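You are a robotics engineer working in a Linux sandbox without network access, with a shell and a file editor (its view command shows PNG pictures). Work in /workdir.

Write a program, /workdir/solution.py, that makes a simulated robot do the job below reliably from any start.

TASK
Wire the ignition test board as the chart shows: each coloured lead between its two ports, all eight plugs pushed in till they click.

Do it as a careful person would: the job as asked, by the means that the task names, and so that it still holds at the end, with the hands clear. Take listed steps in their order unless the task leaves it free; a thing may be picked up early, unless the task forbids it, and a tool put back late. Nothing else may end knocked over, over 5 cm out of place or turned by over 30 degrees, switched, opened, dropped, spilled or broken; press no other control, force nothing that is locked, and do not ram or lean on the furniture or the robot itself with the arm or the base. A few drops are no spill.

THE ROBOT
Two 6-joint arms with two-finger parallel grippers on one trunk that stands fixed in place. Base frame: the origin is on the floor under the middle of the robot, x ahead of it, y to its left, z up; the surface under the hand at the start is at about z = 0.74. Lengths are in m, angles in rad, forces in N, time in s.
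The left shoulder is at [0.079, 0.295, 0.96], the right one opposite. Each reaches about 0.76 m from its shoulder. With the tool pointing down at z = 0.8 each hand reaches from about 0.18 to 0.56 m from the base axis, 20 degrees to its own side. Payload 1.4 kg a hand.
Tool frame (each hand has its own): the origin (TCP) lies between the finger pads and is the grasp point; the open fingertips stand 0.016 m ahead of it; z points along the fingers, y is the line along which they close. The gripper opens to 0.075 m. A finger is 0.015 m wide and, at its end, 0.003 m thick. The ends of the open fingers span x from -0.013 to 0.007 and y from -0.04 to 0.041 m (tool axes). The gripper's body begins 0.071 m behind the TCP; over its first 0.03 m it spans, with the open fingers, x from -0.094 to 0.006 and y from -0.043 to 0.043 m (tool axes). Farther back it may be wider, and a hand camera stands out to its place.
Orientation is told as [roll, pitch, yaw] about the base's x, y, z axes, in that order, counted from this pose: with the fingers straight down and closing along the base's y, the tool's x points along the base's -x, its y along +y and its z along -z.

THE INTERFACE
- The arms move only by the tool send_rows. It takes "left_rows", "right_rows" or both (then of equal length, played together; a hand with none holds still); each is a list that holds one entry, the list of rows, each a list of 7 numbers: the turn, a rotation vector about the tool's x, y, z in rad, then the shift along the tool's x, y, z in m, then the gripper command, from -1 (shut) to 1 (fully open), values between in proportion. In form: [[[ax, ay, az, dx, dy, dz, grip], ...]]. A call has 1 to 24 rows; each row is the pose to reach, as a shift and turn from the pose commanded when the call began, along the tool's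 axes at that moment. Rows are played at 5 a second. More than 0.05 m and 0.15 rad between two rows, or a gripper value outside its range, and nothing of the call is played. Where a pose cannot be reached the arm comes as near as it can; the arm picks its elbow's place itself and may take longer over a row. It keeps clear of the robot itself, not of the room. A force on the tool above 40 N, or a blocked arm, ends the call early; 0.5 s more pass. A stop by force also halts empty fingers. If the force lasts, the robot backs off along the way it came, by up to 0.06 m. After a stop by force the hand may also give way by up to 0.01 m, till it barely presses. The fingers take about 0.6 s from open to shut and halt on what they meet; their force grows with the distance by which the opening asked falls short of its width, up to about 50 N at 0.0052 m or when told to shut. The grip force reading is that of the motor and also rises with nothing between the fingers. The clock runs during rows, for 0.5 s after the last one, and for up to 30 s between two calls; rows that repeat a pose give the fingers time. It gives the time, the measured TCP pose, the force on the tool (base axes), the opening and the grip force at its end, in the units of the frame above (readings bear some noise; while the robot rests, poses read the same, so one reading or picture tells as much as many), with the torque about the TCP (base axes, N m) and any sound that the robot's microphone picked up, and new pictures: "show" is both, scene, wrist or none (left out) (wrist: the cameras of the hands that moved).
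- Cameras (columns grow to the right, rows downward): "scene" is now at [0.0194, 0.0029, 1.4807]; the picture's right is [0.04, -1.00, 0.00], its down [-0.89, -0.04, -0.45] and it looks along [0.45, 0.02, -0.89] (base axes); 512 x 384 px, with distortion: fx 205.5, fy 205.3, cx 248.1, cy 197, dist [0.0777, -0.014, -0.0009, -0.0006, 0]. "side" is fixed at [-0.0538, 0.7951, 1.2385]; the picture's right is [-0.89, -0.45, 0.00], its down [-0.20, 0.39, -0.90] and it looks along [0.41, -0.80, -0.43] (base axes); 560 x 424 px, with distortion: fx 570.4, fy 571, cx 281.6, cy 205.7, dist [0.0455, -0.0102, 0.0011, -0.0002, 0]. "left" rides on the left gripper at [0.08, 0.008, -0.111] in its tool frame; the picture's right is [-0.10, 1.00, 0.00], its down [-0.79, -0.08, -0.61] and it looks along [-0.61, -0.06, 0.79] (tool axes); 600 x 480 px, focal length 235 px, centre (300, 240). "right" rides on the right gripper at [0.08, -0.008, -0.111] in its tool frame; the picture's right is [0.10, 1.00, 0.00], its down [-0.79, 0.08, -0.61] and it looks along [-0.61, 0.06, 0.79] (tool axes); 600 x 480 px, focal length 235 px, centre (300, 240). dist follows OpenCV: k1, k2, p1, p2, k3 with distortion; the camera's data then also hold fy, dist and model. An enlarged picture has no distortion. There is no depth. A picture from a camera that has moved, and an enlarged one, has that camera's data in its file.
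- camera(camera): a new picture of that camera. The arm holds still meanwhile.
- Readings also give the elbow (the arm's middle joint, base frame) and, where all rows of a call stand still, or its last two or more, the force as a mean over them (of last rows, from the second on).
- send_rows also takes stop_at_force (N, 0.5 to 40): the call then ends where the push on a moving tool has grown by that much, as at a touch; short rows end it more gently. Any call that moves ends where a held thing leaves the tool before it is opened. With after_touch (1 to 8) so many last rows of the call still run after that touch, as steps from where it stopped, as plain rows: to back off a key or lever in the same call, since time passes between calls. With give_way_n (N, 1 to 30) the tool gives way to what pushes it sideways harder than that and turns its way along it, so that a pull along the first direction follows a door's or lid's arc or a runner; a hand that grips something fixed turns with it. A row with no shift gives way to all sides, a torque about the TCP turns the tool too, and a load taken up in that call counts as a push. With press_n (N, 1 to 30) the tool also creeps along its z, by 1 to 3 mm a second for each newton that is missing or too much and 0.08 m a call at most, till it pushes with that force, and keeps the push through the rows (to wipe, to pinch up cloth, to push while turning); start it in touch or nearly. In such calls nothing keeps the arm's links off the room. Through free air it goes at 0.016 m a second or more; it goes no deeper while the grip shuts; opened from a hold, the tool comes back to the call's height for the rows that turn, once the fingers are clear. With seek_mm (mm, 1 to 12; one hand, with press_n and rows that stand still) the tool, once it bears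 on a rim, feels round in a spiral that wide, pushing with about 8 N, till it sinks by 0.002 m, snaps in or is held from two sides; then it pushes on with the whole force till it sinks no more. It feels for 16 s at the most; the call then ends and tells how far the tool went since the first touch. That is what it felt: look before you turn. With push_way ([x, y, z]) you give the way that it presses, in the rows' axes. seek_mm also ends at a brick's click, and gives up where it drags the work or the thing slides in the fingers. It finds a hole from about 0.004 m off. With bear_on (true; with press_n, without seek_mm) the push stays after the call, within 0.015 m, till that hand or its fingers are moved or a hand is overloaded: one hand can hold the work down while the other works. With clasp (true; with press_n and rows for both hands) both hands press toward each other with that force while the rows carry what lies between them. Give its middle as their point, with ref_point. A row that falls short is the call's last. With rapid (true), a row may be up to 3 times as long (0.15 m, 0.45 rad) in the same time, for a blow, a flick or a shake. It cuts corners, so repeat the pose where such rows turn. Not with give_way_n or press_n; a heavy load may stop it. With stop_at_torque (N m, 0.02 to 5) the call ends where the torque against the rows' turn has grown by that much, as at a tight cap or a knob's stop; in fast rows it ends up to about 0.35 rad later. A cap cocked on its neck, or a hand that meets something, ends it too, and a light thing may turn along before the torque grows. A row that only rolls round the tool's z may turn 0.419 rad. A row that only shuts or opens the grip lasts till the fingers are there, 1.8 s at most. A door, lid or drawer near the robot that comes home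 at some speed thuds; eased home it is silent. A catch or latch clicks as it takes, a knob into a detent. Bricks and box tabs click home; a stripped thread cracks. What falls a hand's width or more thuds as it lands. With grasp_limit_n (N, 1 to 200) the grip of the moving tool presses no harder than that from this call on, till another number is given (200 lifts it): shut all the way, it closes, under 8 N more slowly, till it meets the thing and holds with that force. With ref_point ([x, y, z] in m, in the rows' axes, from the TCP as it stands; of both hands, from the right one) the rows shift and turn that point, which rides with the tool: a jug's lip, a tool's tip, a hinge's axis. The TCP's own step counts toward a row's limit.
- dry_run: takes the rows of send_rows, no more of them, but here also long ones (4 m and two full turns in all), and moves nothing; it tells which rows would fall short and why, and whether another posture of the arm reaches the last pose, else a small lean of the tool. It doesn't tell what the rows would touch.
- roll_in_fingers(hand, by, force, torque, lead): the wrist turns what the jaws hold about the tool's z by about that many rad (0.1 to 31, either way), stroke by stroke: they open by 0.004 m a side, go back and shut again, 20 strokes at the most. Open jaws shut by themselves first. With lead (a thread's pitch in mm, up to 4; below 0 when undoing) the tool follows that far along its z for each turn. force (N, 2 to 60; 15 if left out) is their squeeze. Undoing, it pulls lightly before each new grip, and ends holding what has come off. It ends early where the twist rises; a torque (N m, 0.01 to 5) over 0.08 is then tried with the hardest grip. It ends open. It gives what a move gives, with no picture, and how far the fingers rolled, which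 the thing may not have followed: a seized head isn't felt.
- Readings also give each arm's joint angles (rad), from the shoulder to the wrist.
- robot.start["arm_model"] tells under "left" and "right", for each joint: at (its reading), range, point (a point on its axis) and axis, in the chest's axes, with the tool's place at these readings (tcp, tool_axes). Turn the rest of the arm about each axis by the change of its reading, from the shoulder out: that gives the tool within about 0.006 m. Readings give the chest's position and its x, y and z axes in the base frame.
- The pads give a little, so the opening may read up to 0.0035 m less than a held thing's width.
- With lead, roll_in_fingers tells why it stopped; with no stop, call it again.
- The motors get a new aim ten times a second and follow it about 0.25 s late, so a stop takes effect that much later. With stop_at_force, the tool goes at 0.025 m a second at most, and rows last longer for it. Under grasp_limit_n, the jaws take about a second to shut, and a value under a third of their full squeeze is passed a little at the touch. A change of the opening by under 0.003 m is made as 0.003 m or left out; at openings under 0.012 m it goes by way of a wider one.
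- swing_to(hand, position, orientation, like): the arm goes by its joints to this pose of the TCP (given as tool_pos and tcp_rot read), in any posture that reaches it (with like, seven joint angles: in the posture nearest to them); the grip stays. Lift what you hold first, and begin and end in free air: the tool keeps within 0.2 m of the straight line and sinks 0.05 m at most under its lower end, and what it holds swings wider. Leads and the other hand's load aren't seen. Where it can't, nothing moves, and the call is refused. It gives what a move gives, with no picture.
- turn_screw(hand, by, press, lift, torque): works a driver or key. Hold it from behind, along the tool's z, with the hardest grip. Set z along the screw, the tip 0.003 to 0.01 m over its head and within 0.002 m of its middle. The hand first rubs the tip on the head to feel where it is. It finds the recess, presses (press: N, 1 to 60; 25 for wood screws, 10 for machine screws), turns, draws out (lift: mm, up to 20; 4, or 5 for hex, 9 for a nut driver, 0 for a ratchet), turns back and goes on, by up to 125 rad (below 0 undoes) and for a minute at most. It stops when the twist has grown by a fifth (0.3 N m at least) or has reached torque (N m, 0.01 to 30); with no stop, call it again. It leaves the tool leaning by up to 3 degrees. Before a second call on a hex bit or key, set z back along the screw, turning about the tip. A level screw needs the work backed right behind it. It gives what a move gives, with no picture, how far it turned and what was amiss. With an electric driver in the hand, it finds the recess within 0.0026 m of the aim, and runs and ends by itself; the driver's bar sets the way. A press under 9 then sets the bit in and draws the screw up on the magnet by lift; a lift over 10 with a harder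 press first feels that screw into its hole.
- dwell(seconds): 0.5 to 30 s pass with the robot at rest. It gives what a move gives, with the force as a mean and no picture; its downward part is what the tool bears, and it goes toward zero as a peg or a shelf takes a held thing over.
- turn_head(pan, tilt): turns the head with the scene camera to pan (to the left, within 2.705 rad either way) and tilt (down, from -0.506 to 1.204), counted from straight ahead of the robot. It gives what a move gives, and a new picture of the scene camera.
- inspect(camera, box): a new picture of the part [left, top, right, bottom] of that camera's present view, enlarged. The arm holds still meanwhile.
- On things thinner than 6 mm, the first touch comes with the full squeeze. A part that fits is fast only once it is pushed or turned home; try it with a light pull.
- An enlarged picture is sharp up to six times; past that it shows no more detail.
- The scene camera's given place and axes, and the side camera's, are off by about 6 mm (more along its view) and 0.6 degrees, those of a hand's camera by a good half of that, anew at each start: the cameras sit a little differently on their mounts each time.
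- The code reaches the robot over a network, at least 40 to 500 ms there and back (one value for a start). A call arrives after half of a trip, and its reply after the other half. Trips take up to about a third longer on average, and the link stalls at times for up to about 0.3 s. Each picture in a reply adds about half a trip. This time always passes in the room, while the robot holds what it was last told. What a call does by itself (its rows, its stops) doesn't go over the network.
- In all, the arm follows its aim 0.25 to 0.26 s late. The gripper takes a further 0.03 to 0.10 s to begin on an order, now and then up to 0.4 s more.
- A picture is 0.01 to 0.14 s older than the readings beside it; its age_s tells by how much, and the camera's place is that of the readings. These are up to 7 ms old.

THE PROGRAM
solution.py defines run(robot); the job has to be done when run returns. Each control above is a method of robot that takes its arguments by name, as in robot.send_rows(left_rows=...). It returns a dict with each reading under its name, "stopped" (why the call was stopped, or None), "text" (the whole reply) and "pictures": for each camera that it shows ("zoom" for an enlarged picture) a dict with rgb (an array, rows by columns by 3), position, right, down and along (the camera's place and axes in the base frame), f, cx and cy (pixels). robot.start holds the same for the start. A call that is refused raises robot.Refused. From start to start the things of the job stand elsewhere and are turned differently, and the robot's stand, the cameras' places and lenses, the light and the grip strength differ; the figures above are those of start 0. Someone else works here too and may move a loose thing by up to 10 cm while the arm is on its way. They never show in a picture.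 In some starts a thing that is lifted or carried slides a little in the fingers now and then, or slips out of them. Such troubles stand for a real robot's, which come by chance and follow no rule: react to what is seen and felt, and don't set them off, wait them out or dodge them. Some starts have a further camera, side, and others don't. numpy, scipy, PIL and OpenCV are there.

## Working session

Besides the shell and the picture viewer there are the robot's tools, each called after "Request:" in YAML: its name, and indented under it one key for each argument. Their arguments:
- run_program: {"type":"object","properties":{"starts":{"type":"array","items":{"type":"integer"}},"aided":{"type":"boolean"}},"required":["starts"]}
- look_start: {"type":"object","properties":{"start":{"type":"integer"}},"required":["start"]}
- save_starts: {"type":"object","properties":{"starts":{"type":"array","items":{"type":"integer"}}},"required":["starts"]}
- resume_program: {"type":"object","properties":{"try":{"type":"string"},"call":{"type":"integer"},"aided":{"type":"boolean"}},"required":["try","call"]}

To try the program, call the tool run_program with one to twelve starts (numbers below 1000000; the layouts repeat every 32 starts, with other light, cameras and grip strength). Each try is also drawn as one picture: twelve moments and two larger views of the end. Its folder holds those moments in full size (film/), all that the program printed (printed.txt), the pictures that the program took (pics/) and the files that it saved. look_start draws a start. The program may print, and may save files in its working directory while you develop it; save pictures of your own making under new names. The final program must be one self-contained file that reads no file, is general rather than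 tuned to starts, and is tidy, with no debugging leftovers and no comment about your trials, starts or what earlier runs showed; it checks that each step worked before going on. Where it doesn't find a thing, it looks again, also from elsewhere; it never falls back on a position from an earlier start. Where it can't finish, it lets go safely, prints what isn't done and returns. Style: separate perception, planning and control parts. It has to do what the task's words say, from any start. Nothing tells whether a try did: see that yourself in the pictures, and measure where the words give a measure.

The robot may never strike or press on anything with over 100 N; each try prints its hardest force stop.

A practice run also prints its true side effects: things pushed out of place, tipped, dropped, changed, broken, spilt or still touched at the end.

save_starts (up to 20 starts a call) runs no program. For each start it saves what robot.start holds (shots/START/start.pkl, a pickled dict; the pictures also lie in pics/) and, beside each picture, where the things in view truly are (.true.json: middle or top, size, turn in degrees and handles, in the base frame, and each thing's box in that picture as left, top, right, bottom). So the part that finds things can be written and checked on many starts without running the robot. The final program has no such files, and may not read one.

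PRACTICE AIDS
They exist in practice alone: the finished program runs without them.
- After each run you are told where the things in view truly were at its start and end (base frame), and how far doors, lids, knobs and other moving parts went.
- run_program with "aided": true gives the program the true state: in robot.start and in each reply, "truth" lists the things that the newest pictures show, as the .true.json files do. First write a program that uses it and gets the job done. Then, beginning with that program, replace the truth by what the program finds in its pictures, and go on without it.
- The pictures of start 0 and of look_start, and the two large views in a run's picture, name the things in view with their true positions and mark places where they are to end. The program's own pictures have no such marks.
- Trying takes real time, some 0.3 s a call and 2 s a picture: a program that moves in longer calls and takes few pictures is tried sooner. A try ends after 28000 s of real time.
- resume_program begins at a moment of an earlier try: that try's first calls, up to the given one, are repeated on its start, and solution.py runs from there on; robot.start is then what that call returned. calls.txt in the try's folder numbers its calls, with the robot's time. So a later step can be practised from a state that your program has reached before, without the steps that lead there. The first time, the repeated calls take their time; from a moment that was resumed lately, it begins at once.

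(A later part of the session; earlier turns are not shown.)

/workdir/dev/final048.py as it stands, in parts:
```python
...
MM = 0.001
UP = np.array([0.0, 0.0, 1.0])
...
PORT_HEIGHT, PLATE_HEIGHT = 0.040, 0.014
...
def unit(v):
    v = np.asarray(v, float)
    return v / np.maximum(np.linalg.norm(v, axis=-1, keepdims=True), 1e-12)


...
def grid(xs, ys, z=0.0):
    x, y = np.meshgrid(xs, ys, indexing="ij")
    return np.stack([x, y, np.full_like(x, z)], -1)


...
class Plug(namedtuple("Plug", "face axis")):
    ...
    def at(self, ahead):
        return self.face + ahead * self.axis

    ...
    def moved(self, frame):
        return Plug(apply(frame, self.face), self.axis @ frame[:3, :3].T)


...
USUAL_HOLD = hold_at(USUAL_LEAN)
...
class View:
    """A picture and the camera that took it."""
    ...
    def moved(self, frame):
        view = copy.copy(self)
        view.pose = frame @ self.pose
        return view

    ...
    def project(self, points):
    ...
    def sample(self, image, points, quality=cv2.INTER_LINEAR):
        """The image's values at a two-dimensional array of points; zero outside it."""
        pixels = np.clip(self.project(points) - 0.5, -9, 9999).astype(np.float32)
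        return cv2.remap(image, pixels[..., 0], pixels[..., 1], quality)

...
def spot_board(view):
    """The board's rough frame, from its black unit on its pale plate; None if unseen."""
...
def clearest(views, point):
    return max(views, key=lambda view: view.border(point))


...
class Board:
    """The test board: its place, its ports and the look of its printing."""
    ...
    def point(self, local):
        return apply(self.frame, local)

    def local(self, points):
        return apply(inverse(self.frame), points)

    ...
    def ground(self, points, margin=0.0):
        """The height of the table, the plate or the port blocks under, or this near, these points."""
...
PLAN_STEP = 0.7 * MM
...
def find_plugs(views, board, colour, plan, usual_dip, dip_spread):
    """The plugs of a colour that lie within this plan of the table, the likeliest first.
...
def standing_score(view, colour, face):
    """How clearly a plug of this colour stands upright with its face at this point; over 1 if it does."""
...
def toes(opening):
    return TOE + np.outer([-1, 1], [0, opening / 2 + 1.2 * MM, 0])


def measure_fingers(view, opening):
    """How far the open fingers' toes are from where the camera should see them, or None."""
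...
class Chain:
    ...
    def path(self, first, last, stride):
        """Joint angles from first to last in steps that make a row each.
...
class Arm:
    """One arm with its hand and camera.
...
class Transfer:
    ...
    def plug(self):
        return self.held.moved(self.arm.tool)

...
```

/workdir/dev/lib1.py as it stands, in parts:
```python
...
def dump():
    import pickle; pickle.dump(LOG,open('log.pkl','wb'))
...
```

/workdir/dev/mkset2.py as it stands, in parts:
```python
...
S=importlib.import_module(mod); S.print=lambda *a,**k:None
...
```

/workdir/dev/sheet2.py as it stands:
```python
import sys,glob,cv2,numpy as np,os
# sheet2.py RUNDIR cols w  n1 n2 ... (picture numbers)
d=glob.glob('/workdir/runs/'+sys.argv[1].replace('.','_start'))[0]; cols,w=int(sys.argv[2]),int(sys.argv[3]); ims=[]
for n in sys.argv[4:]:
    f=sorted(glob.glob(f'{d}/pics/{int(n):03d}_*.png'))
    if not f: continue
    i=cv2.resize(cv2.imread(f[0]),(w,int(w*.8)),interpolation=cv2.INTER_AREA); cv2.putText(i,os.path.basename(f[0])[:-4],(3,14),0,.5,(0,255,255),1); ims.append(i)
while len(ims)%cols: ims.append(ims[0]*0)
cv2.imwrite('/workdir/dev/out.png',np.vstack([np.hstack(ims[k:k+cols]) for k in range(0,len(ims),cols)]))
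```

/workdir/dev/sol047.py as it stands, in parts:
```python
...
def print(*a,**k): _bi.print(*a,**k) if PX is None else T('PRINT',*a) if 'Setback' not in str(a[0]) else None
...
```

```bash
cd /workdir; sed -n 1,140p src/b_board.py
```

```text
# ======================================================================================
# Perception
# ======================================================================================

class View:
    """A picture and the camera that took it."""

    def __init__(self, picture):
        axes = np.c_[picture["right"], picture["down"], picture["along"]]
        self.pose = pose(Rotation.from_matrix(axes).as_matrix(), picture["position"])
        self.rgb = np.asarray(picture["rgb"], np.float32)
        self.grey = self.rgb.mean(-1)
        self.size = np.array(self.grey.shape[::-1])
        self.focal = np.array([picture["f"], picture.get("fy") or picture["f"]], float)
        self.centre = np.array([picture["cx"], picture["cy"]], float)
        self.distortion = picture.get("dist")
        self._tints = {}

    @property
    def eye(self):
        return self.pose[:3, 3]

    def moved(self, frame):
        view = copy.copy(self)
        view.pose = frame @ self.pose
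        return view

    def tint(self, colour):
        if colour not in self._tints:
            scale = self.pixels_per_metre(self.on_level(self.size / 2, TABLE_Z))
            self._tints[colour] = without_glare(colour_map(self.rgb, colour), self.grey, 5 * MM * scale)
        return self._tints[colour]

    def depth(self, points):
        return (points - self.eye) @ self.pose[:3, 2]

    def pixels_per_metre(self, point):
        return self.focal[0] / max(self.depth(point), 0.03)

    def project(self, points):
        local = (points - self.eye) @ self.pose[:3, :3]
        flat = local[..., :2] / np.maximum(local[..., 2:], 1e-3)
        if self.distortion is not None:
            k1, k2, p1, p2, k3 = self.distortion
            x, y = flat[..., :1], flat[..., 1:]
            r2 = np.minimum(x * x + y * y, 4.0)
            flat = flat * (1 + r2 * (k1 + r2 * (k2 + r2 * k3))) + np.concatenate(
                [2 * p1 * x * y + p2 * (r2 + 2 * x * x), p1 * (r2 + 2 * y * y) + 2 * p2 * x * y], -1)
        return flat * self.focal + self.centre

    def ray(self, pixel):
        return unit(self.pose[:3, :3] @ np.r_[(pixel - self.centre) / self.focal, 1.0])

    def on_level(self, pixel, z):
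        ray = self.ray(pixel)
        return self.eye + ray * (z - self.eye[2]) / ray[2]

    def border(self, point):
        """How many pixels inside the picture a point shows."""
        pixel = self.project(point)
        return min(*pixel, *(self.size - pixel))

    def sample(self, image, points, quality=cv2.INTER_LINEAR):
        """The image's values at a two-dimensional array of points; zero outside it."""
        pixels = np.clip(self.project(points) - 0.5, -9, 9999).astype(np.float32)
        return cv2.remap(image, pixels[..., 0], pixels[..., 1], quality)

    def box(self, points, most=6.0):
        """The part of the picture to enlarge so that it shows all these points."""
        pixels = self.project(np.reshape(points, (-1, 3)))
        low, high = pixels.min(0), pixels.max(0)
        size = self.size * np.clip(((high - low) / self.size).max(), 1 / most, 1)
        corner = np.clip((low + high - size) / 2, 0, self.size - size)
        return [float(v) for v in (*corner, *(corner + size))]


def best_index(scores):
    return np.array(np.unravel_index(np.argmax(scores), scores.shape))


def summit(scores):
    """The best score's place as (column, row), between pixels; None at the edge."""
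    row, col = best_index(scores)
    if not (0 < row < scores.shape[0] - 1 and 0 < col < scores.shape[1] - 1):
        return None
    w = scores[row - 1:row + 2, col - 1:col + 2].astype(float)
    mixed = (w[2, 2] + w[0, 0] - w[0, 2] - w[2, 0]) / 4
    curve = np.array([[w[1, 2] + w[1, 0] - 2 * w[1, 1], mixed],
                      [mixed, w[2, 1] + w[0, 1] - 2 * w[1, 1]]])
    if np.linalg.det(curve) <= 0:
        return None
    slope = np.array([w[1, 2] - w[1, 0], w[2, 1] - w[0, 1]]) / 2
    return np.array([col, row]) - np.clip(np.linalg.solve(curve, slope), -1, 1)


# ---- The board -----------------------------------------------------------------------

def board_frame(x, y, yaw):
    return pose(turn(yaw * UP), [x, y, TABLE_Z + PORT_HEIGHT])


def spot_board(view):
    """The board's rough frame, from its black unit on its pale plate; None if unseen."""
    step = 4 * MM
    xs, ys = np.arange(0.15, 0.95, step), np.arange(-0.7, 0.7, step)
    local = grid(np.arange(-0.085, 0.17, step), np.arange(-0.26, 0.26, step))
    model = np.where(local[..., 0] < PLATE_FRONT - 0.008, 0.4, 1.0).astype(np.float32)
    model[(np.abs(local[..., 0] - 0.038) < 0.057) & (np.abs(local[..., 1]) < 0.094)] = 0
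    best_score, best = 0.6, None
    for yaw in np.radians(np.arange(-30, 31, 3)):
        plan = grid(xs, ys, TABLE_Z + PORT_HEIGHT - 0.01) @ turn(yaw * UP).T
        scores = cv2.matchTemplate(view.sample(view.grey, plan), model, cv2.TM_CCOEFF_NORMED)
        if scores.max() > best_score:
            origin = plan[tuple(best_index(scores))] - turn(yaw * UP) @ local[0, 0]
            best_score, best = scores.max(), board_frame(*origin[:2], yaw)
    return best


def hole_scores(view, frame, name, reach, step):
    """How much each place round a port's nominal one looks like its open hole."""
    radius = np.linalg.norm(grid(*[np.arange(-12, 13) * step] * 2), axis=-1)
    model = ramp(radius, 1.5 * MM, 2.6 * MM)
    if name.isdigit():
        model = model * (1 - ramp(radius, 2.6 * MM, 3.7 * MM))
    offsets = np.arange(-reach - 12, reach + 13) * step
    image = view.sample(view.grey, apply(frame, grid(offsets, PORT_Y[name] + offsets)), cv2.INTER_CUBIC)
    return cv2.matchTemplate(image, model.astype(np.float32), cv2.TM_CCOEFF_NORMED)


def clearest(views, point):
    return max(views, key=lambda view: view.border(point))


def find_holes(views, frame):
    """For each port whose hole is seen, the view that shows it and its pixel there."""
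    step, reach, slack = 0.5 * MM, 70, 20
    owner = {name: clearest(views, apply(frame, [0, y, 0])) for name, y in PORT_Y.items()}
    scores = {name: hole_scores(owner[name], frame, name, reach, step) for name in PORT_Y}
    spread = {name: cv2.dilate(s, np.ones((7, 19))) for name, s in scores.items()}
    options = []
```

```bash
cd /workdir; head -20 runs/049_start338/calls.txt | cut -c1-200; ls runs/049_start338/pics | head -30; cat runs/049_start338/pics/002_*.json; python3 dev/sheet2.py 049.338 3 480 2 4 7 10 12
```

```text
1 3.1 s send_rows
2 3.2 s inspect
3 4.9 s send_rows
4 5.0 s inspect
5 7.5 s send_rows
6 7.6 s inspect
7 10.7 s send_rows
8 10.8 s inspect
9 14.1 s send_rows
10 14.2 s inspect
11 15.6 s turn_head
12 16.0 s inspect
13 16.3 s inspect
14 16.6 s inspect
15 16.9 s inspect
16 17.2 s inspect
17 30.1 s send_rows
18 30.2 s camera
19 31.4 s inspect
20 33.2 s send_rows
000_left.json
000_left.png
000_right.json
000_right.png
000_scene.json
000_scene.png
000_side.json
000_side.png
002_zoom.json
002_zoom.png
004_zoom.json
004_zoom.png
007_zoom.json
007_zoom.png
010_zoom.json
010_zoom.png
012_zoom.json
012_zoom.png
013_scene.json
013_scene.png
014_zoom.json
014_zoom.png
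015_zoom.json
015_zoom.png
016_zoom.json
016_zoom.png
017_zoom.json
017_zoom.png
018_zoom.json
018_zoom.png
{"position": [0.209, 0.4632, 1.0316], "right": [-0.0476, 0.996, 0.0755], "down": [-0.0745, -0.0788, 0.9941], "along": [0.9961, 0.0418, 0.0779], "f": 860.2, "cx": 298.2, "cy": 346.4, "age_s": 0.048}
```

View /workdir/dev/out.png

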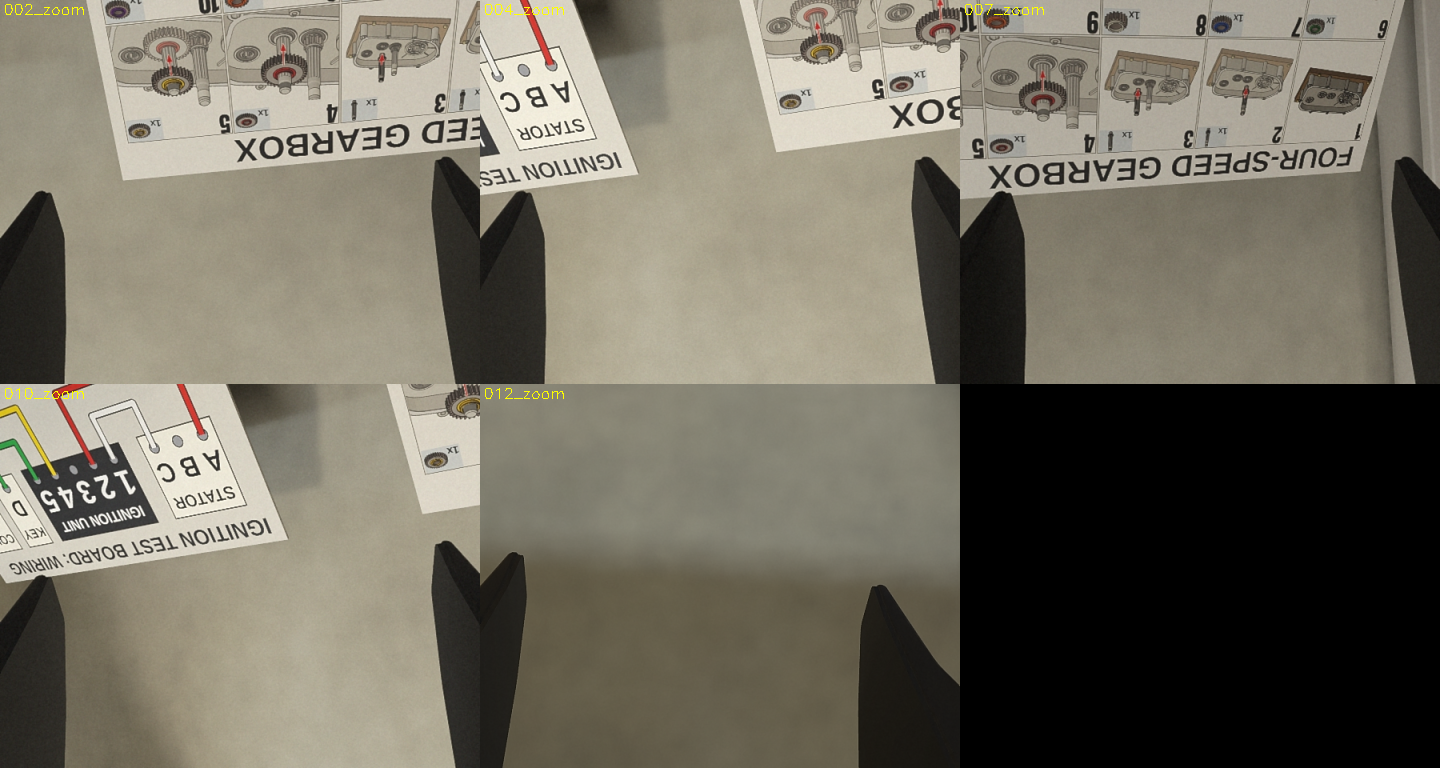

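Request:
save_starts:
  starts: [336,338]

```text
shots/336: start.pkl, pics/000_scene.true.json, pics/000_right.true.json, pics/000_left.true.json, pics/000_side.true.json
shots/338: start.pkl, pics/000_scene.true.json, pics/000_right.true.json, pics/000_left.true.json, pics/000_side.true.json
```

```bash
cd /workdir; grep -h "fingers" runs/0*/trace.txt | awk '{$1="";print}' | grep -v None | sed 's/ fingers //' | tr -d '[]' > /tmp/f.txt; wc -l /tmp/f.txt; python3 -c "
import numpy as np
a=np.unique(np.array([l.split() for l in open('/tmp/f.txt') if len(l.split())==3],float),axis=0); print(len(a),a.mean(0),a.std(0),a.min(0),a.max(0)); n=np.linalg.norm(a,axis=1); print(np.sort(n)[-12:].round(1)); print(a[np.argsort(n)[-8:]]); print(np.cov(a.T).round(2))"; grep -c "fingers None" runs/0*/trace.txt | grep -v ":0"
```

```text
202 /tmp/f.txt
124 [ 1.71048387  0.01935484 -3.06290323] [3.03202845 2.29155805 3.51942691] [ -4.2  -7.1 -10.8] [7.9 4.9 5.1]
[ 9.5  9.6  9.7  9.9 10.3 10.6 10.8 11.  11.1 11.3 11.5 12.1]
[[  6.8  -0.2  -7.7]
 [  5.6  -2.9  -8.5]
 [  6.1  -3.2  -8.3]
 [  7.3   1.8  -8. ]
 [ -1.1   2.3 -10.8]
 [  7.9  -1.9  -7.9]
 [  5.    4.4  -9.4]
 [  7.7   1.1  -9.3]]
[[ 9.27 -0.42 -5.64]
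 [-0.42  5.29  0.14]
 [-5.64  0.14 12.49]]
runs/021_start4/trace.txt:1
runs/022_start4/trace.txt:1
runs/023_start1/trace.txt:3
runs/023_start4/trace.txt:1
runs/025_start8/trace.txt:1
runs/033_start8/trace.txt:1
runs/034_start8/trace.txt:1
runs/035_start8/trace.txt:1
runs/036_start8/trace.txt:1
runs/037_start8/trace.txt:1
runs/038_start8/trace.txt:1
runs/039_start8/trace.txt:1
runs/040_start8/trace.txt:1
runs/040_start9/trace.txt:1
runs/041_start11/trace.txt:1
runs/041_start16/trace.txt:1
runs/041_start8/trace.txt:1
runs/041_start9/trace.txt:1
runs/042_start11/trace.txt:1
runs/044_start11/trace.txt:1
runs/045_start34/trace.txt:1
runs/045_start39/trace.txt:1
runs/045_start47/trace.txt:3
runs/046_start47/trace.txt:3
runs/046_start56/trace.txt:1
runs/047_start94/trace.txt:1
```

```bash
cd /workdir; cat > dev/t84.py <<'EOF'
import sys,pickle,json,glob,cv2,numpy as np
sys.path.insert(0,'/workdir')
exec(''.join(open(f).read() for f in sorted(glob.glob('/workdir/src/*.py'))))
def load(run,n):
    f=glob.glob(f'/workdir/runs/{run}/pics/{n:03d}_*.png')[0]
    p=json.load(open(f[:-4]+'.json')); p['rgb']=cv2.imread(f)[...,::-1]; return p
st=pickle.load(open('/workdir/shots/338/start.pkl','rb'))
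class R: start=st
for hand,ns in (('left',(2,4,7,10)),('right',(12,))):
    arm=Arm(R,hand)
    print(hand,arm.mount.round(4),arm.width)
    for n in ns:
        v=View(load('049_start338',n)); v.pose=arm.mount
        print(n,measure_fingers(v,arm.width))
        tips=toes(arm.width); seen=[]
        window = grid(*[np.arange(-100, 101) * 0.1 * MM] * 2)[..., :2] @ [-USUAL_HOLD.axis, [0, 1, 0]]
        for tip in tips:
            image = cv2.GaussianBlur(v.sample(v.grey, tip + window), (0, 0), 1.5)
            back, finger = np.median(image[:10]), np.percentile(image[-20:], 10)
            _, labels = cv2.connectedComponents((image < (back + finger) / 2).astype(np.uint8))
            rows, cols = np.nonzero(labels == np.bincount(labels[-1][labels[-1] > 0]).argmax())
            print('  ',back,finger,rows.min(),cols[rows < rows.min() + 10].mean(), v.project(tip))
            seen.append(v.project(tip + window[rows.min(), int(round(cols[rows < rows.min() + 10].mean()))]))
        fit = least_squares(lambda x: (v.project(tips + x) - seen).ravel(), np.zeros(3))
        print('  ',seen,fit.x*1e3,fit.fun)
EOF
python3 dev/t84.py
```

```text
left [[-0.0965 -0.7864 -0.6102  0.081 ]
 [ 0.9953 -0.0756 -0.0601  0.0079]
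 [ 0.0011 -0.6131  0.79   -0.1116]
 [ 0.      0.      0.      1.    ]] 0.0751
2 None
   144.98647 32.200157 59 64.21428571428571 [ 74.65584393 261.01773487]
   146.21007 40.846954 58 155.1285140562249 [524.09677757 223.62324055]
   [array([ 52.02204922, 239.13220033]), array([555.69562627, 195.76865421])] [ 11.10717905   1.68434303 -11.38139708] [-0.02536445 -0.29868396  0.02448392  0.28831509]
4 None
   209.12509 37.57506 58 64.42574257425743 [ 74.65584393 261.01773487]
   213.2722 41.645905 57 155.06302521008402 [524.09677757 223.62324055]
   [array([ 51.9625543 , 238.55610177]), array([555.66236033, 195.16936028])] [ 11.18223611   1.68434329 -11.3326621 ] [-0.02537958 -0.29871618  0.02449848  0.28834563]
7 None
   171.34404 19.391832 59 63.943820224719104 [ 74.65584393 261.01773487]
   119.394104 34.574085 59 155.21691176470588 [524.09677757 223.62324055]
   [array([ 52.02204922, 239.13220033]), array([555.72888846, 196.36788062])] [ 11.06800091   1.68325204 -11.40604804] [-8.52651283e-14 -2.84217094e-14 -1.13686838e-13  0.00000000e+00]
10 [ 0.00588288  0.00427719 -0.00213667]
   206.97751 39.35367 59 127.93586497890296 [ 74.65584393 261.01773487]
   153.42508 39.469345 59 154.97683397683397 [524.09677757 223.62324055]
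   [array([ 88.0476751 , 236.07365266]), array([555.72888846, 196.36788062])] [ 5.88287583  4.27718889 -2.13666961] [ 5.68434189e-14  0.00000000e+00  1.13686838e-13 -2.84217094e-14]
right [[ 0.0984 -0.7861 -0.6102  0.0807]
 [ 0.9952  0.0785  0.0593 -0.0088]
 [ 0.0012 -0.6131  0.79   -0.1114]
 [ 0.      0.      0.      1.    ]] 0.0751
12 [ 0.00215567 -0.00509417 -0.00062821]
   120.438614 29.032684 84 45.1699604743083 [ 76.19816541 222.90997892]
   118.4755 23.499872 85 54.35222672064777 [525.1674083  261.58640074]
   [array([ 43.81380768, 210.52687219]), array([500.17446836, 250.72036188])] [ 2.15566616 -5.09417486 -0.62821292] [-0.02502646  0.28838935  0.02583143 -0.29766535]
```

```bash
cd /workdir; sed -n 140,399p src/b_board.py
```

```text
    options = []
    for slant in np.radians(np.arange(-2.4, 2.5, 0.6)):
        skew = {name: int(round(slant * y / step)) for name, y in PORT_Y.items()}
        total = sum(np.roll(spread[name], -skew[name], 0) for name in PORT_Y)[slack:-slack, slack:-slack]
        options.append((total.max(), best_index(total) + slack, skew))
    _, (row, col), skew = max(options, key=lambda option: option[0])
    holes = {}
    for name, y in PORT_Y.items():
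        top, left = max(row + skew[name] - 7, 0), col - 13
        window = scores[name][top:top + 15, left:left + 27]
        peak = summit(window)
        if peak is not None and window.max() > 0.6:
            offset = (peak[::-1] + (top, left) - reach) * step
            holes[name] = owner[name], owner[name].project(apply(frame, [offset[0], y + offset[1], 0]))
    return holes


Landmark = namedtuple("Landmark", "middle corners image")


class Board:
    """The test board: its place, its ports and the look of its printing."""

    def __init__(self, views, rough):
        holes = find_holes(views, rough)
        if len(holes) < len(PORT_Y):
            raise Setback("the board's ports were not all seen")
        eye = views[0].eye

        def misfit(x):
            error, frame = twist(x[3:], eye), board_frame(*x[:3])
            misses = [view.moved(error).project(apply(frame, [0, PORT_Y[name], 0])) - pixel
                      for name, (view, pixel) in holes.items()]
            return np.r_[np.ravel(misses) / 0.4, x[3:6] / 0.008, x[6:] / 0.007]

        fit = least_squares(misfit, np.r_[rough[:2, 3], turn_vector(rough[:3, :3])[2], np.zeros(6)])
        if np.abs(fit.fun).max() > 5:
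            raise Setback("the board's ports do not line up")
        self.frame = board_frame(*fit.x[:3])
        self.scene_error = twist(fit.x[3:], eye)
        self.top = self.frame[2, 3]
        self.seated = set()
        self.ports = {name: view.moved(self.scene_error).on_level(pixel, self.top)
                      for name, (view, pixel) in holes.items()}
        views = [view.moved(self.scene_error) for view in views]
        patches = [(0, y, 0, 0.008, 0.010) for y in PORT_Y.values()]
        patches += [(LETTER_X, y, 0, 0.0115, 0.014) for y in PORT_Y.values()]
        labels = [self._landmark(views, LABEL_X, y, PLATE_HEIGHT - PORT_HEIGHT, 0.0095, 0.012)
                  for y in np.linspace(-0.256, 0.256, 39)]
        ink = np.array([label.image[12:-12, 30:-30].std(1).mean() for label in labels])
        self.landmarks = [self._landmark(views, *patch) for patch in patches]
        self.landmarks += [label for label, amount in zip(labels, ink) if amount > 0.2 * ink.max()]

    def _landmark(self, views, x, y, z, half_x, half_y):
        xs, ys = (np.linspace(-half, half, int(half / (0.15 * MM))) for half in (half_x, half_y))
        points = self.point(grid(x + xs, y + ys, z))
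        view = clearest(views, self.point([x, y, z]))
        return Landmark(self.point([x, y, z]), points[[0, 0, -1, -1], [0, -1, -1, 0]],
                        view.sample(view.grey, points, cv2.INTER_CUBIC))

    def point(self, local):
        return apply(self.frame, local)

    def local(self, points):
        return apply(inverse(self.frame), points)

    def port_holding(self, plug):
        """The port in which this plug stands, or None."""
        for name, hole in self.ports.items():
            if plug.axis[2] < -0.95 and plug.tip[2] < self.top and np.linalg.norm((plug.tip - hole)[:2]) < 0.007:
                return name
        return None

    def ground(self, points, margin=0.0):
        """The height of the table, the plate or the port blocks under, or this near, these points."""
        x, y, _ = np.moveaxis(self.local(points), -1, 0)
        on_plate = (x > PLATE_FRONT - margin) & (x < PLATE_BACK) & (np.abs(y) < PLATE_SIDE + margin)
        blocks = (np.abs(y) < 0.094 + margin) & (x < 0.093)
        for port_y in PORT_Y.values():
            blocks = blocks | ((np.abs(y - port_y) < 0.021 + margin) & (x < 0.034))
        return TABLE_Z + np.where(blocks & (x > BLOCK_FRONT - margin), PORT_HEIGHT, on_plate * PLATE_HEIGHT)

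    def obstacles(self, points, margin):
        """As ground, with the seated plugs and the parts that stand behind the ports."""
        x, y, _ = self.local(points).T
        heights = np.where(x > 0.035, self.top + 0.015, self.ground(points, margin))
        for port in self.seated:
            heights[np.hypot(x, y - PORT_Y[port]) < 0.012 + 2 * margin] = self.top + 0.042
        return heights


def landmark_scores(view, landmark, reach):
    """Correlation of a landmark with the view, for shifts up to reach; None if unseen."""
    corners = view.project(landmark.corners) - 0.5
    if view.depth(landmark.corners).min() < 0.04 or cv2.contourArea(corners.astype(np.float32)) < 50:
        return None
    low, high = np.floor(corners.min(0)).astype(int), np.ceil(corners.max(0)).astype(int) + 1
    first, last = np.maximum(low - reach, 0), np.minimum(high + reach, view.size)
    if (last - first < high - low + 2).any():
        return None
    rows, cols = landmark.image.shape
    warp = cv2.getPerspectiveTransform(
        np.float32([[0, 0], [cols - 1, 0], [cols - 1, rows - 1], [0, rows - 1]]),
        np.float32((corners - low + 0.5) * 3 - 0.5))
    size = tuple(int(v) for v in high - low)
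    model, inside = (
        cv2.resize(cv2.warpPerspective(image, warp, (3 * size[0], 3 * size[1]), borderMode=mode),
                   size, interpolation=cv2.INTER_AREA)
        for image, mode in ((landmark.image, cv2.BORDER_REPLICATE),
                            (np.ones_like(landmark.image), cv2.BORDER_CONSTANT)))
    inside = (inside > 0.9).astype(np.float32)
    count = inside.sum()
    if count < 30:
        return None
    model = (model - (model * inside).sum() / count) * inside
    image = view.grey[first[1]:last[1], first[0]:last[0]]
    image = image - image.mean()
    total, squares = (cv2.matchTemplate(v, inside, cv2.TM_CCORR) for v in (image, image * image))
    contrast = np.sqrt(np.maximum(squares - total ** 2 / count, 0) + 9 * count)
    found = cv2.matchTemplate(image, model / np.linalg.norm(model), cv2.TM_CCORR) / contrast
    scores = np.zeros((2 * reach + 1, 2 * reach + 1), np.float32)
    left, top = first - low + reach
    scores[top:top + found.shape[0], left:left + found.shape[1]] = found
    return scores


def likely_turns(view, board, reach):
    """The small turns of the camera that bring most landmarks onto the picture, the best first."""
    votes = np.zeros((2 * reach + 1, 2 * reach + 1), np.float32)
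    for landmark in board.landmarks:
        scores = landmark_scores(view, landmark, reach)
        if scores is not None:
            votes += cv2.dilate(ramp(scores, 0.55, 1), np.ones((13, 13)))
    votes = cv2.GaussianBlur(votes, (0, 0), 3)
    peaks = np.argwhere((votes == cv2.dilate(votes, np.ones((19, 19)))) & (votes > 0.2 * votes.max()))
    peaks = (np.array(sorted(peaks, key=lambda peak: -votes[tuple(peak)])[:4]) - reach) * 0.8 / view.focal[0]
    return [np.r_[view.pose[:3, :3] @ [down, -right, 0], 0, 0, 0] for down, right in peaks]


def match_landmarks(view, board, change, stages):
    """Refine a camera's turn and shift; gives the weight of the landmarks that then agree, and the result."""
    for reach, spread in stages:
        placed, found = view.moved(twist(change, view.eye)), []
        for landmark in board.landmarks:
            scores = landmark_scores(placed, landmark, reach)
            peak = None if scores is None or scores.max() < 0.65 else summit(scores)
            if peak is not None:
                found.append((landmark.middle, placed.project(landmark.middle) + peak - reach, scores.max() - 0.55))
        if len(found) < 4:
            return 0.0, change
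        points, pixels, merits = (np.array(values) for values in zip(*found))

        def misses(x):
            return view.moved(twist(x, view.eye)).project(points) - pixels

        for scale in (3 * spread, 1.5 * spread, spread):
            weights = 1 / scale / (1 + (misses(change) ** 2).sum(1, keepdims=True) / (2 * scale) ** 2)
            change = least_squares(
                lambda x: np.r_[(misses(x) * weights).ravel(), x[:3] / 0.06, x[3:] / 0.012],
                change, method="lm").x
    agree = np.linalg.norm(misses(change), axis=1) < 1.0
    return merits[agree].sum() * (agree.sum() >= max(5, 0.6 * len(found))), change


def register(view, board, rough):
    """The motion that puts a hand camera where the board shows it to be, or None.

    The holes look alike, so a rough match has to beat those one port to either side.
    """
    def weight(fit):
        return fit[0] * (1 - np.linalg.norm(fit[1][3:]) / 0.1)

    fine = [(9, 1.2), (4, 0.6), (3, 0.4)]
    fits = [match_landmarks(view, board, np.zeros(6), fine)]
    if rough:
        fits += [match_landmarks(view, board, change, [(22, 4.0), (12, 2.0)] + fine)
                 for change in likely_turns(view, board, 56)]
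        best, pitch = max(fits, key=weight)[1], np.r_[0, 0, 0, board.ports["2"] - board.ports["3"]]
        fits += [match_landmarks(view, board, best + way * pitch, [(12, 2.0)] + fine) for way in (-1, 1)]
    best = max(fits, key=weight)
    return twist(best[1], view.eye) if weight(best) > 0 else None


# ---- Colours and the chart -----------------------------------------------------------

def colour_map(rgb, colour):
    """From 0 to 1, how much each pixel looks like a lead of this colour."""
    r, g, b = np.moveaxis(cv2.GaussianBlur(rgb, (0, 0), 0.7), -1, 0)
    if colour == "red":
        return ramp((r - np.maximum(g, b)) / (r + 20), 0.2, 0.42) * ramp((g - b) / (r + 20), 0.3, 0.18)
    if colour == "green":
        return ramp((g - np.maximum(r, b)) / (g + 20), 0.04, 0.2)
    if colour == "yellow":
        return ramp((np.minimum(r, g) - b) / (g + 20), 0.3, 0.52) * ramp(g / (r + 1), 0.6, 0.72)
    mat = (b > 1.2 * r) & (b > g) & (b > 35)
    level = np.median(g[mat]) if mat.mean() > 0.03 else 0.5 * np.percentile(g, 95)
    least, most = np.minimum(np.minimum(r, g), b), np.maximum(np.maximum(r, g), b)
    return ramp(least / level, 1.1, 1.55) * ramp(least / (most + 1), 0.62, 0.76)


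def without_glare(tint, grey, width):
    """Fill in the pale streaks, up to so many pixels wide, that the light leaves on coloured things."""
    kernel = np.ones((2 * int(width / 2 + 0.5) + 1,) * 2)
    glaring = grey >= cv2.dilate(cv2.GaussianBlur(grey, (0, 0), 0.7) * (tint > 0.9), kernel) - 10
    return np.where(glaring, cv2.morphologyEx(tint, cv2.MORPH_CLOSE, kernel), tint)


def square_chart(view):
    """The wiring diagram seen square on, with its black box at a fixed place."""
    light = view.rgb.max(-1)
    dark = (light < 0.48 * np.percentile(light, 85)).astype(np.uint8)
    solid = cv2.morphologyEx(cv2.morphologyEx(dark, cv2.MORPH_OPEN, np.ones((3, 3))),
                             cv2.MORPH_CLOSE, np.ones((5, 5)))
    for outline in cv2.findContours(solid, cv2.RETR_LIST, cv2.CHAIN_APPROX_NONE)[0]:
        hull = cv2.convexHull(outline)[:, 0]
        left, top, width, height = cv2.boundingRect(hull)
        if min(left, top, *(view.size - (left + width, top + height))) < 3:
            continue
        if width < view.size[0] / 8 or not 1.1 < width / height < 2.6:
            continue
        corners = [hull[np.argmax(hull @ way)] for way in ([-1, -1], [1, -1], [1, 1], [-1, 1])]
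        warp = cv2.getPerspectiveTransform(np.float32(corners),
                                           np.float32([[220, 0], [420, 0], [420, 150], [220, 150]]))
        yield cv2.warpPerspective(view.rgb, warp, (640, 200), flags=cv2.INTER_CUBIC)


def port_columns(chart):
    """The columns of the diagram's large port letters, from left to right."""
    grey = chart.mean(-1)
    ink = grey < 0.55 * np.percentile(grey, 80)
    ink[:, 224:416] = ~ink[:, 224:416]
    ink[:, 212:224] = ink[:, 416:426] = False
    strokes = cv2.morphologyEx(ink[48:120].astype(np.uint8), cv2.MORPH_OPEN, np.ones((3, 3)))
    _, _, stats, _ = cv2.connectedComponentsWithStats(strokes)
    columns = np.sort([left + width // 2 for left, top, width, height, _ in stats[1:]
                       if top > 0 and top + height < 72 and height > 25 and 12 < width < 45])
    return [*columns[columns < 220][-3:], *columns[(columns > 220) & (columns < 420)], *columns[columns > 420][:2]]


def wire_colour(strip):
    """The colour of the drawn wire that runs down through this strip, or None."""
    for colour in ("red", "yellow", "green"):
        if colour_map(strip, colour).mean() > 0.08:
            return colour
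    shade = strip.mean((0, 2))
    return "white" if shade.min() < 0.85 * np.median(shade) else None


def read_chart(view):
    """For each wired port, the colour that the chart gives it."""
    for chart in square_chart(view):
        columns = port_columns(chart)
        if len(columns) == len(PORT_Y):
            wires = {name: wire_colour(chart[162:182, max(col - 17, 0):col + 18])
                     for name, col in zip(PORT_Y, columns)}
            if all(list(wires.values()).count(colour) == 2 for colour in COLOURS):
                return {name: colour for name, colour in wires.items() if colour}
    raise Setback("the chart could not be read")
```

```bash
cd /workdir; ls runs/049_start336/pics | grep png | sed -n 5,20p | tr '\n' ' '; ls runs/049_start336/pics | grep png | awk -F_ '$1>190 && $1<260' | tr '\n' ' '; cat runs/049_start336/printed.txt; python3 dev/sheet2.py 049.336 2 700 201 202
```

```text
002_zoom.png 004_zoom.png 007_zoom.png 008_scene.png 009_zoom.png 010_zoom.png 011_zoom.png 012_zoom.png 013_zoom.png 016_left.png 017_zoom.png 019_zoom.png 021_zoom.png 024_zoom.png 027_zoom.png 032_left.png 192_right.png 193_zoom.png 196_right.png 197_zoom.png 201_zoom.png 202_zoom.png 206_right.png 207_zoom.png 208_zoom.png 210_right.png 211_zoom.png 212_zoom.png 215_right.png 216_zoom.png 217_zoom.png 219_right.png 220_zoom.png 221_zoom.png 223_right.png 224_zoom.png 226_zoom.png 229_zoom.png 231_zoom.png 233_zoom.png 235_zoom.png 236_zoom.png 239_left.png 241_left.png 243_left.png 245_left.png 247_left.png 248_zoom.png 251_left.png 256_zoom.png 257_zoom.png Setback: lost sight of the green plug
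Setback: no loose plug was seen within reach
Setback: no loose plug was seen within reach
Setback: no loose plug was seen within reach
Setback: no loose plug was seen within reach
Setback: no loose plug was seen within reach
Not done: green plug in port 5
```

View /workdir/dev/out.png

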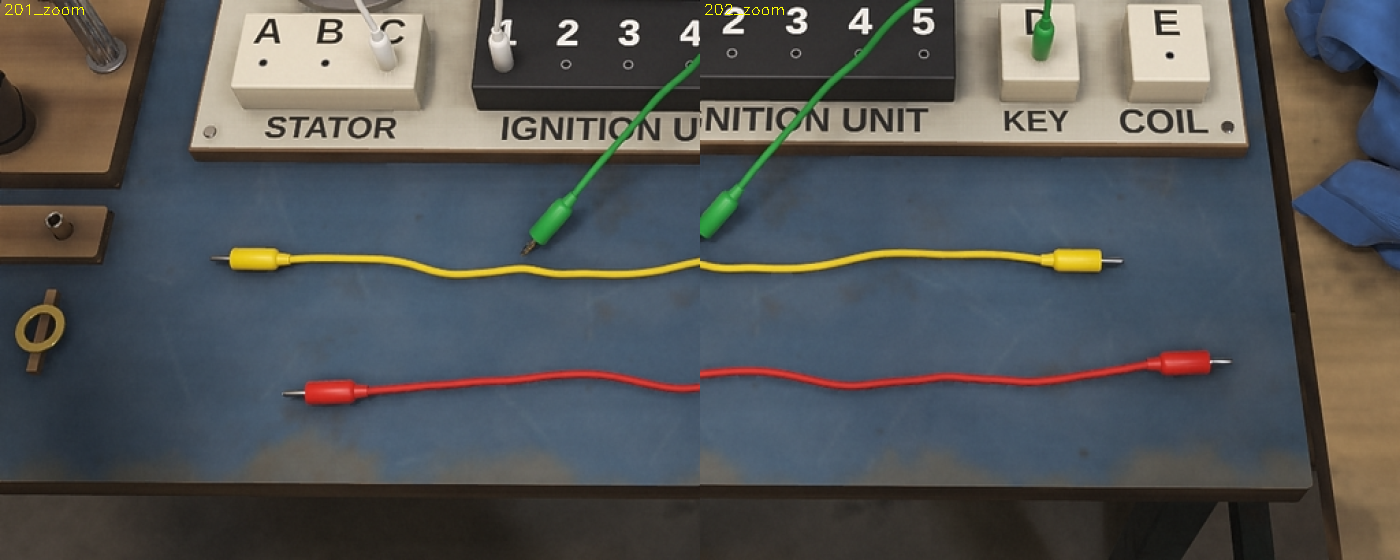

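```bash
cd /workdir; cat > dev/t85.py <<'EOF'
import sys,pickle,json,glob,cv2,numpy as np
exec(''.join(open(f).read() for f in sorted(glob.glob('/workdir/src/*.py'))))
def load(run,n):
    f=glob.glob(f'/workdir/runs/{run}/pics/{n:03d}_*.png')[0]
    p=json.load(open(f[:-4]+'.json')); p['rgb']=cv2.imread(f)[...,::-1]; return View(p)
r='049_start336'
scene=load(r,8); fr=spot_board(scene); board=Board([load(r,10),load(r,11)],fr)
views=[load(r,n).moved(board.scene_error) for n in (201,202)]
plan = board.point(grid(np.arange(-.27,.04, PLAN_STEP), np.arange(-0.35, 0.35, PLAN_STEP), 0.007 - PORT_HEIGHT))
def pl(p): return (board.local(p.middle)*1e3).round(),np.degrees(np.arcsin(-p.axis[2])).round()
for dip in (0,0.3):
    for s in find_plugs(views,board,'green',plan,dip,0.1): print(dip,pl(s.plug),round(s.score,2))
for port in 'D5':
    h=board.ports[port]; print(port,[standing_score(clearest(views,h),'green',h+z*UP) for z in (.0055,.011,0)])
g=without_glare
without_glare=lambda t,*a:t
views=[load(r,n).moved(board.scene_error) for n in (201,202)]
for s in find_plugs(views,board,'green',plan,0,0.1): print('noglare',pl(s.plug),round(s.score,2))
EOF
python3 dev/t85.py; cat dev/t83.py
```

```text
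0 (array([-84.,  46., -35.]), np.float64(-3.0)) 0.9
0 (array([   2., -146.,    6.]), np.float64(-1.0)) 0.83
0 (array([ 11., -51.,   6.]), np.float64(-0.0)) 0.57
0 (array([-16., -30.,   6.]), np.float64(1.0)) 0.54
0.3 (array([-87.,  46., -32.]), np.float64(18.0)) 0.9
0.3 (array([   9., -147.,    9.]), np.float64(17.0)) 0.84
0.3 (array([ 12., -54.,   9.]), np.float64(18.0)) 0.57
0.3 (array([-17., -26.,   9.]), np.float64(17.0)) 0.53
D [np.float32(1.5384616), np.float32(1.5384088), np.float32(1.538459)]
5 [np.float32(0.0), np.float32(0.0), np.float32(0.0)]
noglare (array([-84.,  46., -35.]), np.float64(-3.0)) 0.9
noglare (array([   2., -146.,    6.]), np.float64(-0.0)) 0.83
noglare (array([ 11., -51.,   6.]), np.float64(-0.0)) 0.57
noglare (array([-16., -30.,   6.]), np.float64(1.0)) 0.54
import sys,pickle,glob; sys.path.insert(0,'/workdir/dev')
import sol046 as A, sol047 as Bm, numpy as np, cv2
from builtins import print
from multiprocessing import Pool
def V(S,p): return S.View(dict(p,rgb=cv2.imdecode(p['rgb'],1)))
def one(f):
    D=pickle.load(open(f,'rb')); out=[]
    b=Bm.Board([V(Bm,v) for v in D['board'][0]],D['board'][1])
    plan=b.point(Bm.grid(np.arange(-.27,.04,Bm.PLAN_STEP),np.arange(-.35,.35,Bm.PLAN_STEP),.007-.04))
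    for d in D['head'][::2]:
        vs={S:[V(S,v) for v in d['views']] for S in (A,Bm)}
        for c in Bm.COLOURS:
            op=[p for p,w in d['wires'].items() if w==c and p not in d['seated']]
            if not op: continue
            tr=[t for t in d['truth'] if t['name'].startswith(c) and t['tilt']>20]
            R={S:S.find_plugs(vs[S],b,c,plan,0 if len(op)==2 else .2,.1) for S in (A,Bm)}
            row=[]
            for S in (A,Bm):
                lying=[s for s in R[S] if all(np.linalg.norm(np.cross(b.ports[p]+.012*S.UP-s.plug.middle,S.unit(s.plug.middle-vs[S][0].eye)))>.02 for p in d['seated'])]
                err=[min([np.linalg.norm(s.plug.at(-.006)-t['at']) for s in lying[:len(op)]]+[.099]) for t in tr]
                row.append((np.round(np.array(err)*1e3,1).tolist(),len(lying),[round(float(s.score),2) for s in lying]))
            out.append((f[-10:-4],d['n'],c,*row))
    return out
if __name__=='__main__':
    R=sum(Pool(2).map(one,sorted(glob.glob('/workdir/dev/sets/040*.pkl')),1),[])
    for k in (3,4): e=np.concatenate([r[k][0] for r in R]); print(len(e),np.percentile(e,[50,90,99]),(e>10).sum(),'count',sum(r[k][1] for r in R),'score',np.mean(sum([r[k][2] for r in R],[])))
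    for r in R:
        if r[3][1]!=r[4][1] or r[3][0] and np.abs(np.subtract(r[3][0],r[4][0])).max()>3: print(r)
```

```bash
cd /workdir; ls dev/sets | tr '\n' ' '; cat dev/mkset2.py; cat > dev/t86.py <<'EOF'
import sys,pickle,glob; sys.path.insert(0,'/workdir/dev')
import final048 as S, numpy as np, cv2
from multiprocessing import Pool
def V(p): return S.View(dict(p,rgb=cv2.imdecode(p['rgb'],1)))
def one(f):
    D=pickle.load(open(f,'rb')); out=[]
    b=S.Board([V(v) for v in D['board'][0]],D['board'][1])
    plan=b.point(S.grid(np.arange(-.27,.04,S.PLAN_STEP),np.arange(-.35,.35,S.PLAN_STEP),.007-.04))
    for d in D['head']:
        vs=[V(v) for v in d['views']]
        for c in S.COLOURS:
            op=[p for p,w in d['wires'].items() if w==c and p not in d['seated']]
            if not op: continue
            tr=[t for t in d['truth'] if t['name'].startswith(c)]
            up=[p for p in op if any(t['tilt']<20 and np.linalg.norm((t['at']-b.ports[p])[:2])<.01 for t in tr)]
            R=S.find_plugs(vs,b,c,plan,0 if len(op)==2 else .2,.1)
            lying=[s for s in R if all(np.linalg.norm(np.cross(b.ports[p]+.012*S.UP-s.plug.middle,S.unit(s.plug.middle-vs[0].eye)))>.02 for p in list(d['seated'])+up)]
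            for s in lying:
                e=min([np.linalg.norm(s.plug.at(-.006)-t['at']) for t in tr]+[.099])
                out.append(('L',c,e<.02,float(s.score),float(b.ground(s.plug.middle))>.741,f[-10:-4],d['n']))
            for p in op:
                h=b.ports[p]; sc=max(S.standing_score(S.clearest(vs,h),c,h+z*S.UP) for z in (.0055,.011,0))
                out.append(('S',c,p in up,float(sc),0,f[-10:-4],d['n']))
    return out
if __name__=='__main__':
    R=sum(Pool(2).map(one,sorted(glob.glob('/workdir/dev/sets/04*.pkl')),1),[])
    pickle.dump(R,open('/tmp/t86.pkl','wb'))
    for k in 'LS':
      for white in (0,1):
        for ok in (True,False):
            a=np.sort([r[3] for r in R if r[0]==k and r[2]==ok and (r[1]=='white')==white])
            print(k,'white' if white else 'col',ok,len(a),a[:8].round(2) if ok else a[-8:].round(2), np.percentile(a,[5,50,95]).round(2) if len(a) else '')
EOF
time python3 dev/t86.py
```

```text
040.12.pkl 040.19.pkl 040.2.pkl 040.23.pkl 040.25.pkl 040.3.pkl 040.4.pkl 040.5.pkl 040.6.pkl 040.7.pkl 040.8.pkl 040.9.pkl choose_041.1.pkl choose_041.11.pkl choose_041.16.pkl choose_041.18.pkl choose_041.21.pkl choose_041.23.pkl choose_041.27.pkl choose_041.29.pkl choose_041.30.pkl choose_041.4.pkl choose_041.8.pkl choose_041.9.pkl flip52.pk held_045.32.pk held_045.34.pk held_045.35.pk held_045.37.pk held_045.38.pk held_045.39.pk held_045.42.pk held_045.44.pk held_045.45.pk held_045.46.pk held_045.47.pk held_045.49.pk import sys,pickle,copy; sys.path.insert(0,'/workdir/dev')
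import importlib, numpy as np, cv2
mod,tag=sys.argv[1:3]
S=importlib.import_module(mod); S.print=lambda *a,**k:None
D={'hand':[],'head':[],'reg':[],'steps':[]}
def pv(v): return dict(rgb=cv2.imencode('.png',v.rgb.astype(np.uint8),[cv2.IMWRITE_PNG_COMPRESSION,1])[1],position=v.pose[:3,3],right=v.pose[:3,0],down=v.pose[:3,1],along=v.pose[:3,2],f=v.focal[0],fy=v.focal[1],cx=v.centre[0],cy=v.centre[1],dist=v.distortion)
def tru(colour=''):
    o=S.JOB.board.frame[:3,3]; true=np.round((o-[.4335,.065,.78])/.05)*.05+[.4335,.065,.78]
    return [dict(x,at=S.JOB.board.point(np.array(x['centre'])-true)) for x in S.PX.last.get('truth',[]) if x['name'].startswith(colour) and 'plug' in x['name']]
n=lambda:len(S.PX.log)-1
def mp(r,v,c,g,sp,sl):
    tr=S.ST['tr']; arm=tr.arm
    D['hand'].append(dict(n=n(),view=pv(v) if (r is None or g.axis[2]<-.9 or sp[0]>.0016) else None,colour=c,guess=tuple(g),spread=sp,slack=sl,old=r and tuple(r),truth=tru(c),tool=arm.tool,held=tuple(tr.move.grasp.held),ports=list(tr.ports),angles=arm.angles,command=arm.command,hand=arm.hand))
S._wrap(S._G,'measure_plug',mp)
def hv(r,job,xs):
    if xs[0]<-.1: D['head'].append(dict(n=n(),views=[pv(v) for v in r],seated=set(job.board.seated),truth=tru(),wires=job.wires,lengths=dict(job.planner.lengths)))
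S._wrap(S.Job,'head_views',hv)
def rg(r,v,b,rough):
    if rough or r is None or n()%5==0: D['reg'].append(dict(n=n(),view=pv(v),rough=rough,old=r,seated=set(b.seated),held=S.ST.get('tr') and S.ST['tr'].held is not None and S.ST['tr'].side is not None and (tuple(S.ST['tr'].plug),S.ST['tr'].move.port)))
S._wrap(S._G,'register',rg)
bi=S.Board.__init__
def b2(self,views,rough): bi(self,views,rough); D['board']=([pv(v) for v in views],rough)
S.Board.__init__=b2
S.run(None,resume=(tag,int(sys.argv[3]) if len(sys.argv)>3 else 10**6))
pickle.dump(D,open(f'/workdir/dev/sets/{tag}.pkl','wb'))
print(tag,{k:len(v) for k,v in D.items()},S.TR[-1][:80])
L col True 644 [0.71 0.81 0.81 0.83 0.83 0.84 0.84 0.84] [0.87 0.95 0.97]
L col False 19 [0.55 0.56 0.56 0.56 0.56 0.56 0.59 0.6 ] [0.52 0.55 0.59]
L white True 122 [0.86 0.87 0.88 0.88 0.89 0.89 0.89 0.93] [0.9  0.97 0.97]
L white False 0 [] 
S col True 12 [1.54 1.54 1.54 1.54 1.54 1.54 1.54 1.54] [1.54 1.54 1.54]
S col False 670 [1.07 1.07 1.07 1.07 1.08 1.08 1.08 1.08] [0. 0. 0.]
S white True 21 [1.87 1.9  1.9  1.91 1.92 1.92 1.92 1.92] [1.9  1.93 1.97]
S white False 122 [0.75 0.76 0.76 0.79 0.85 0.86 0.86 0.94] [0.38 0.55 0.76]
real	1m52.005s
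user	3m27.365s
sys	0m4.710s
```

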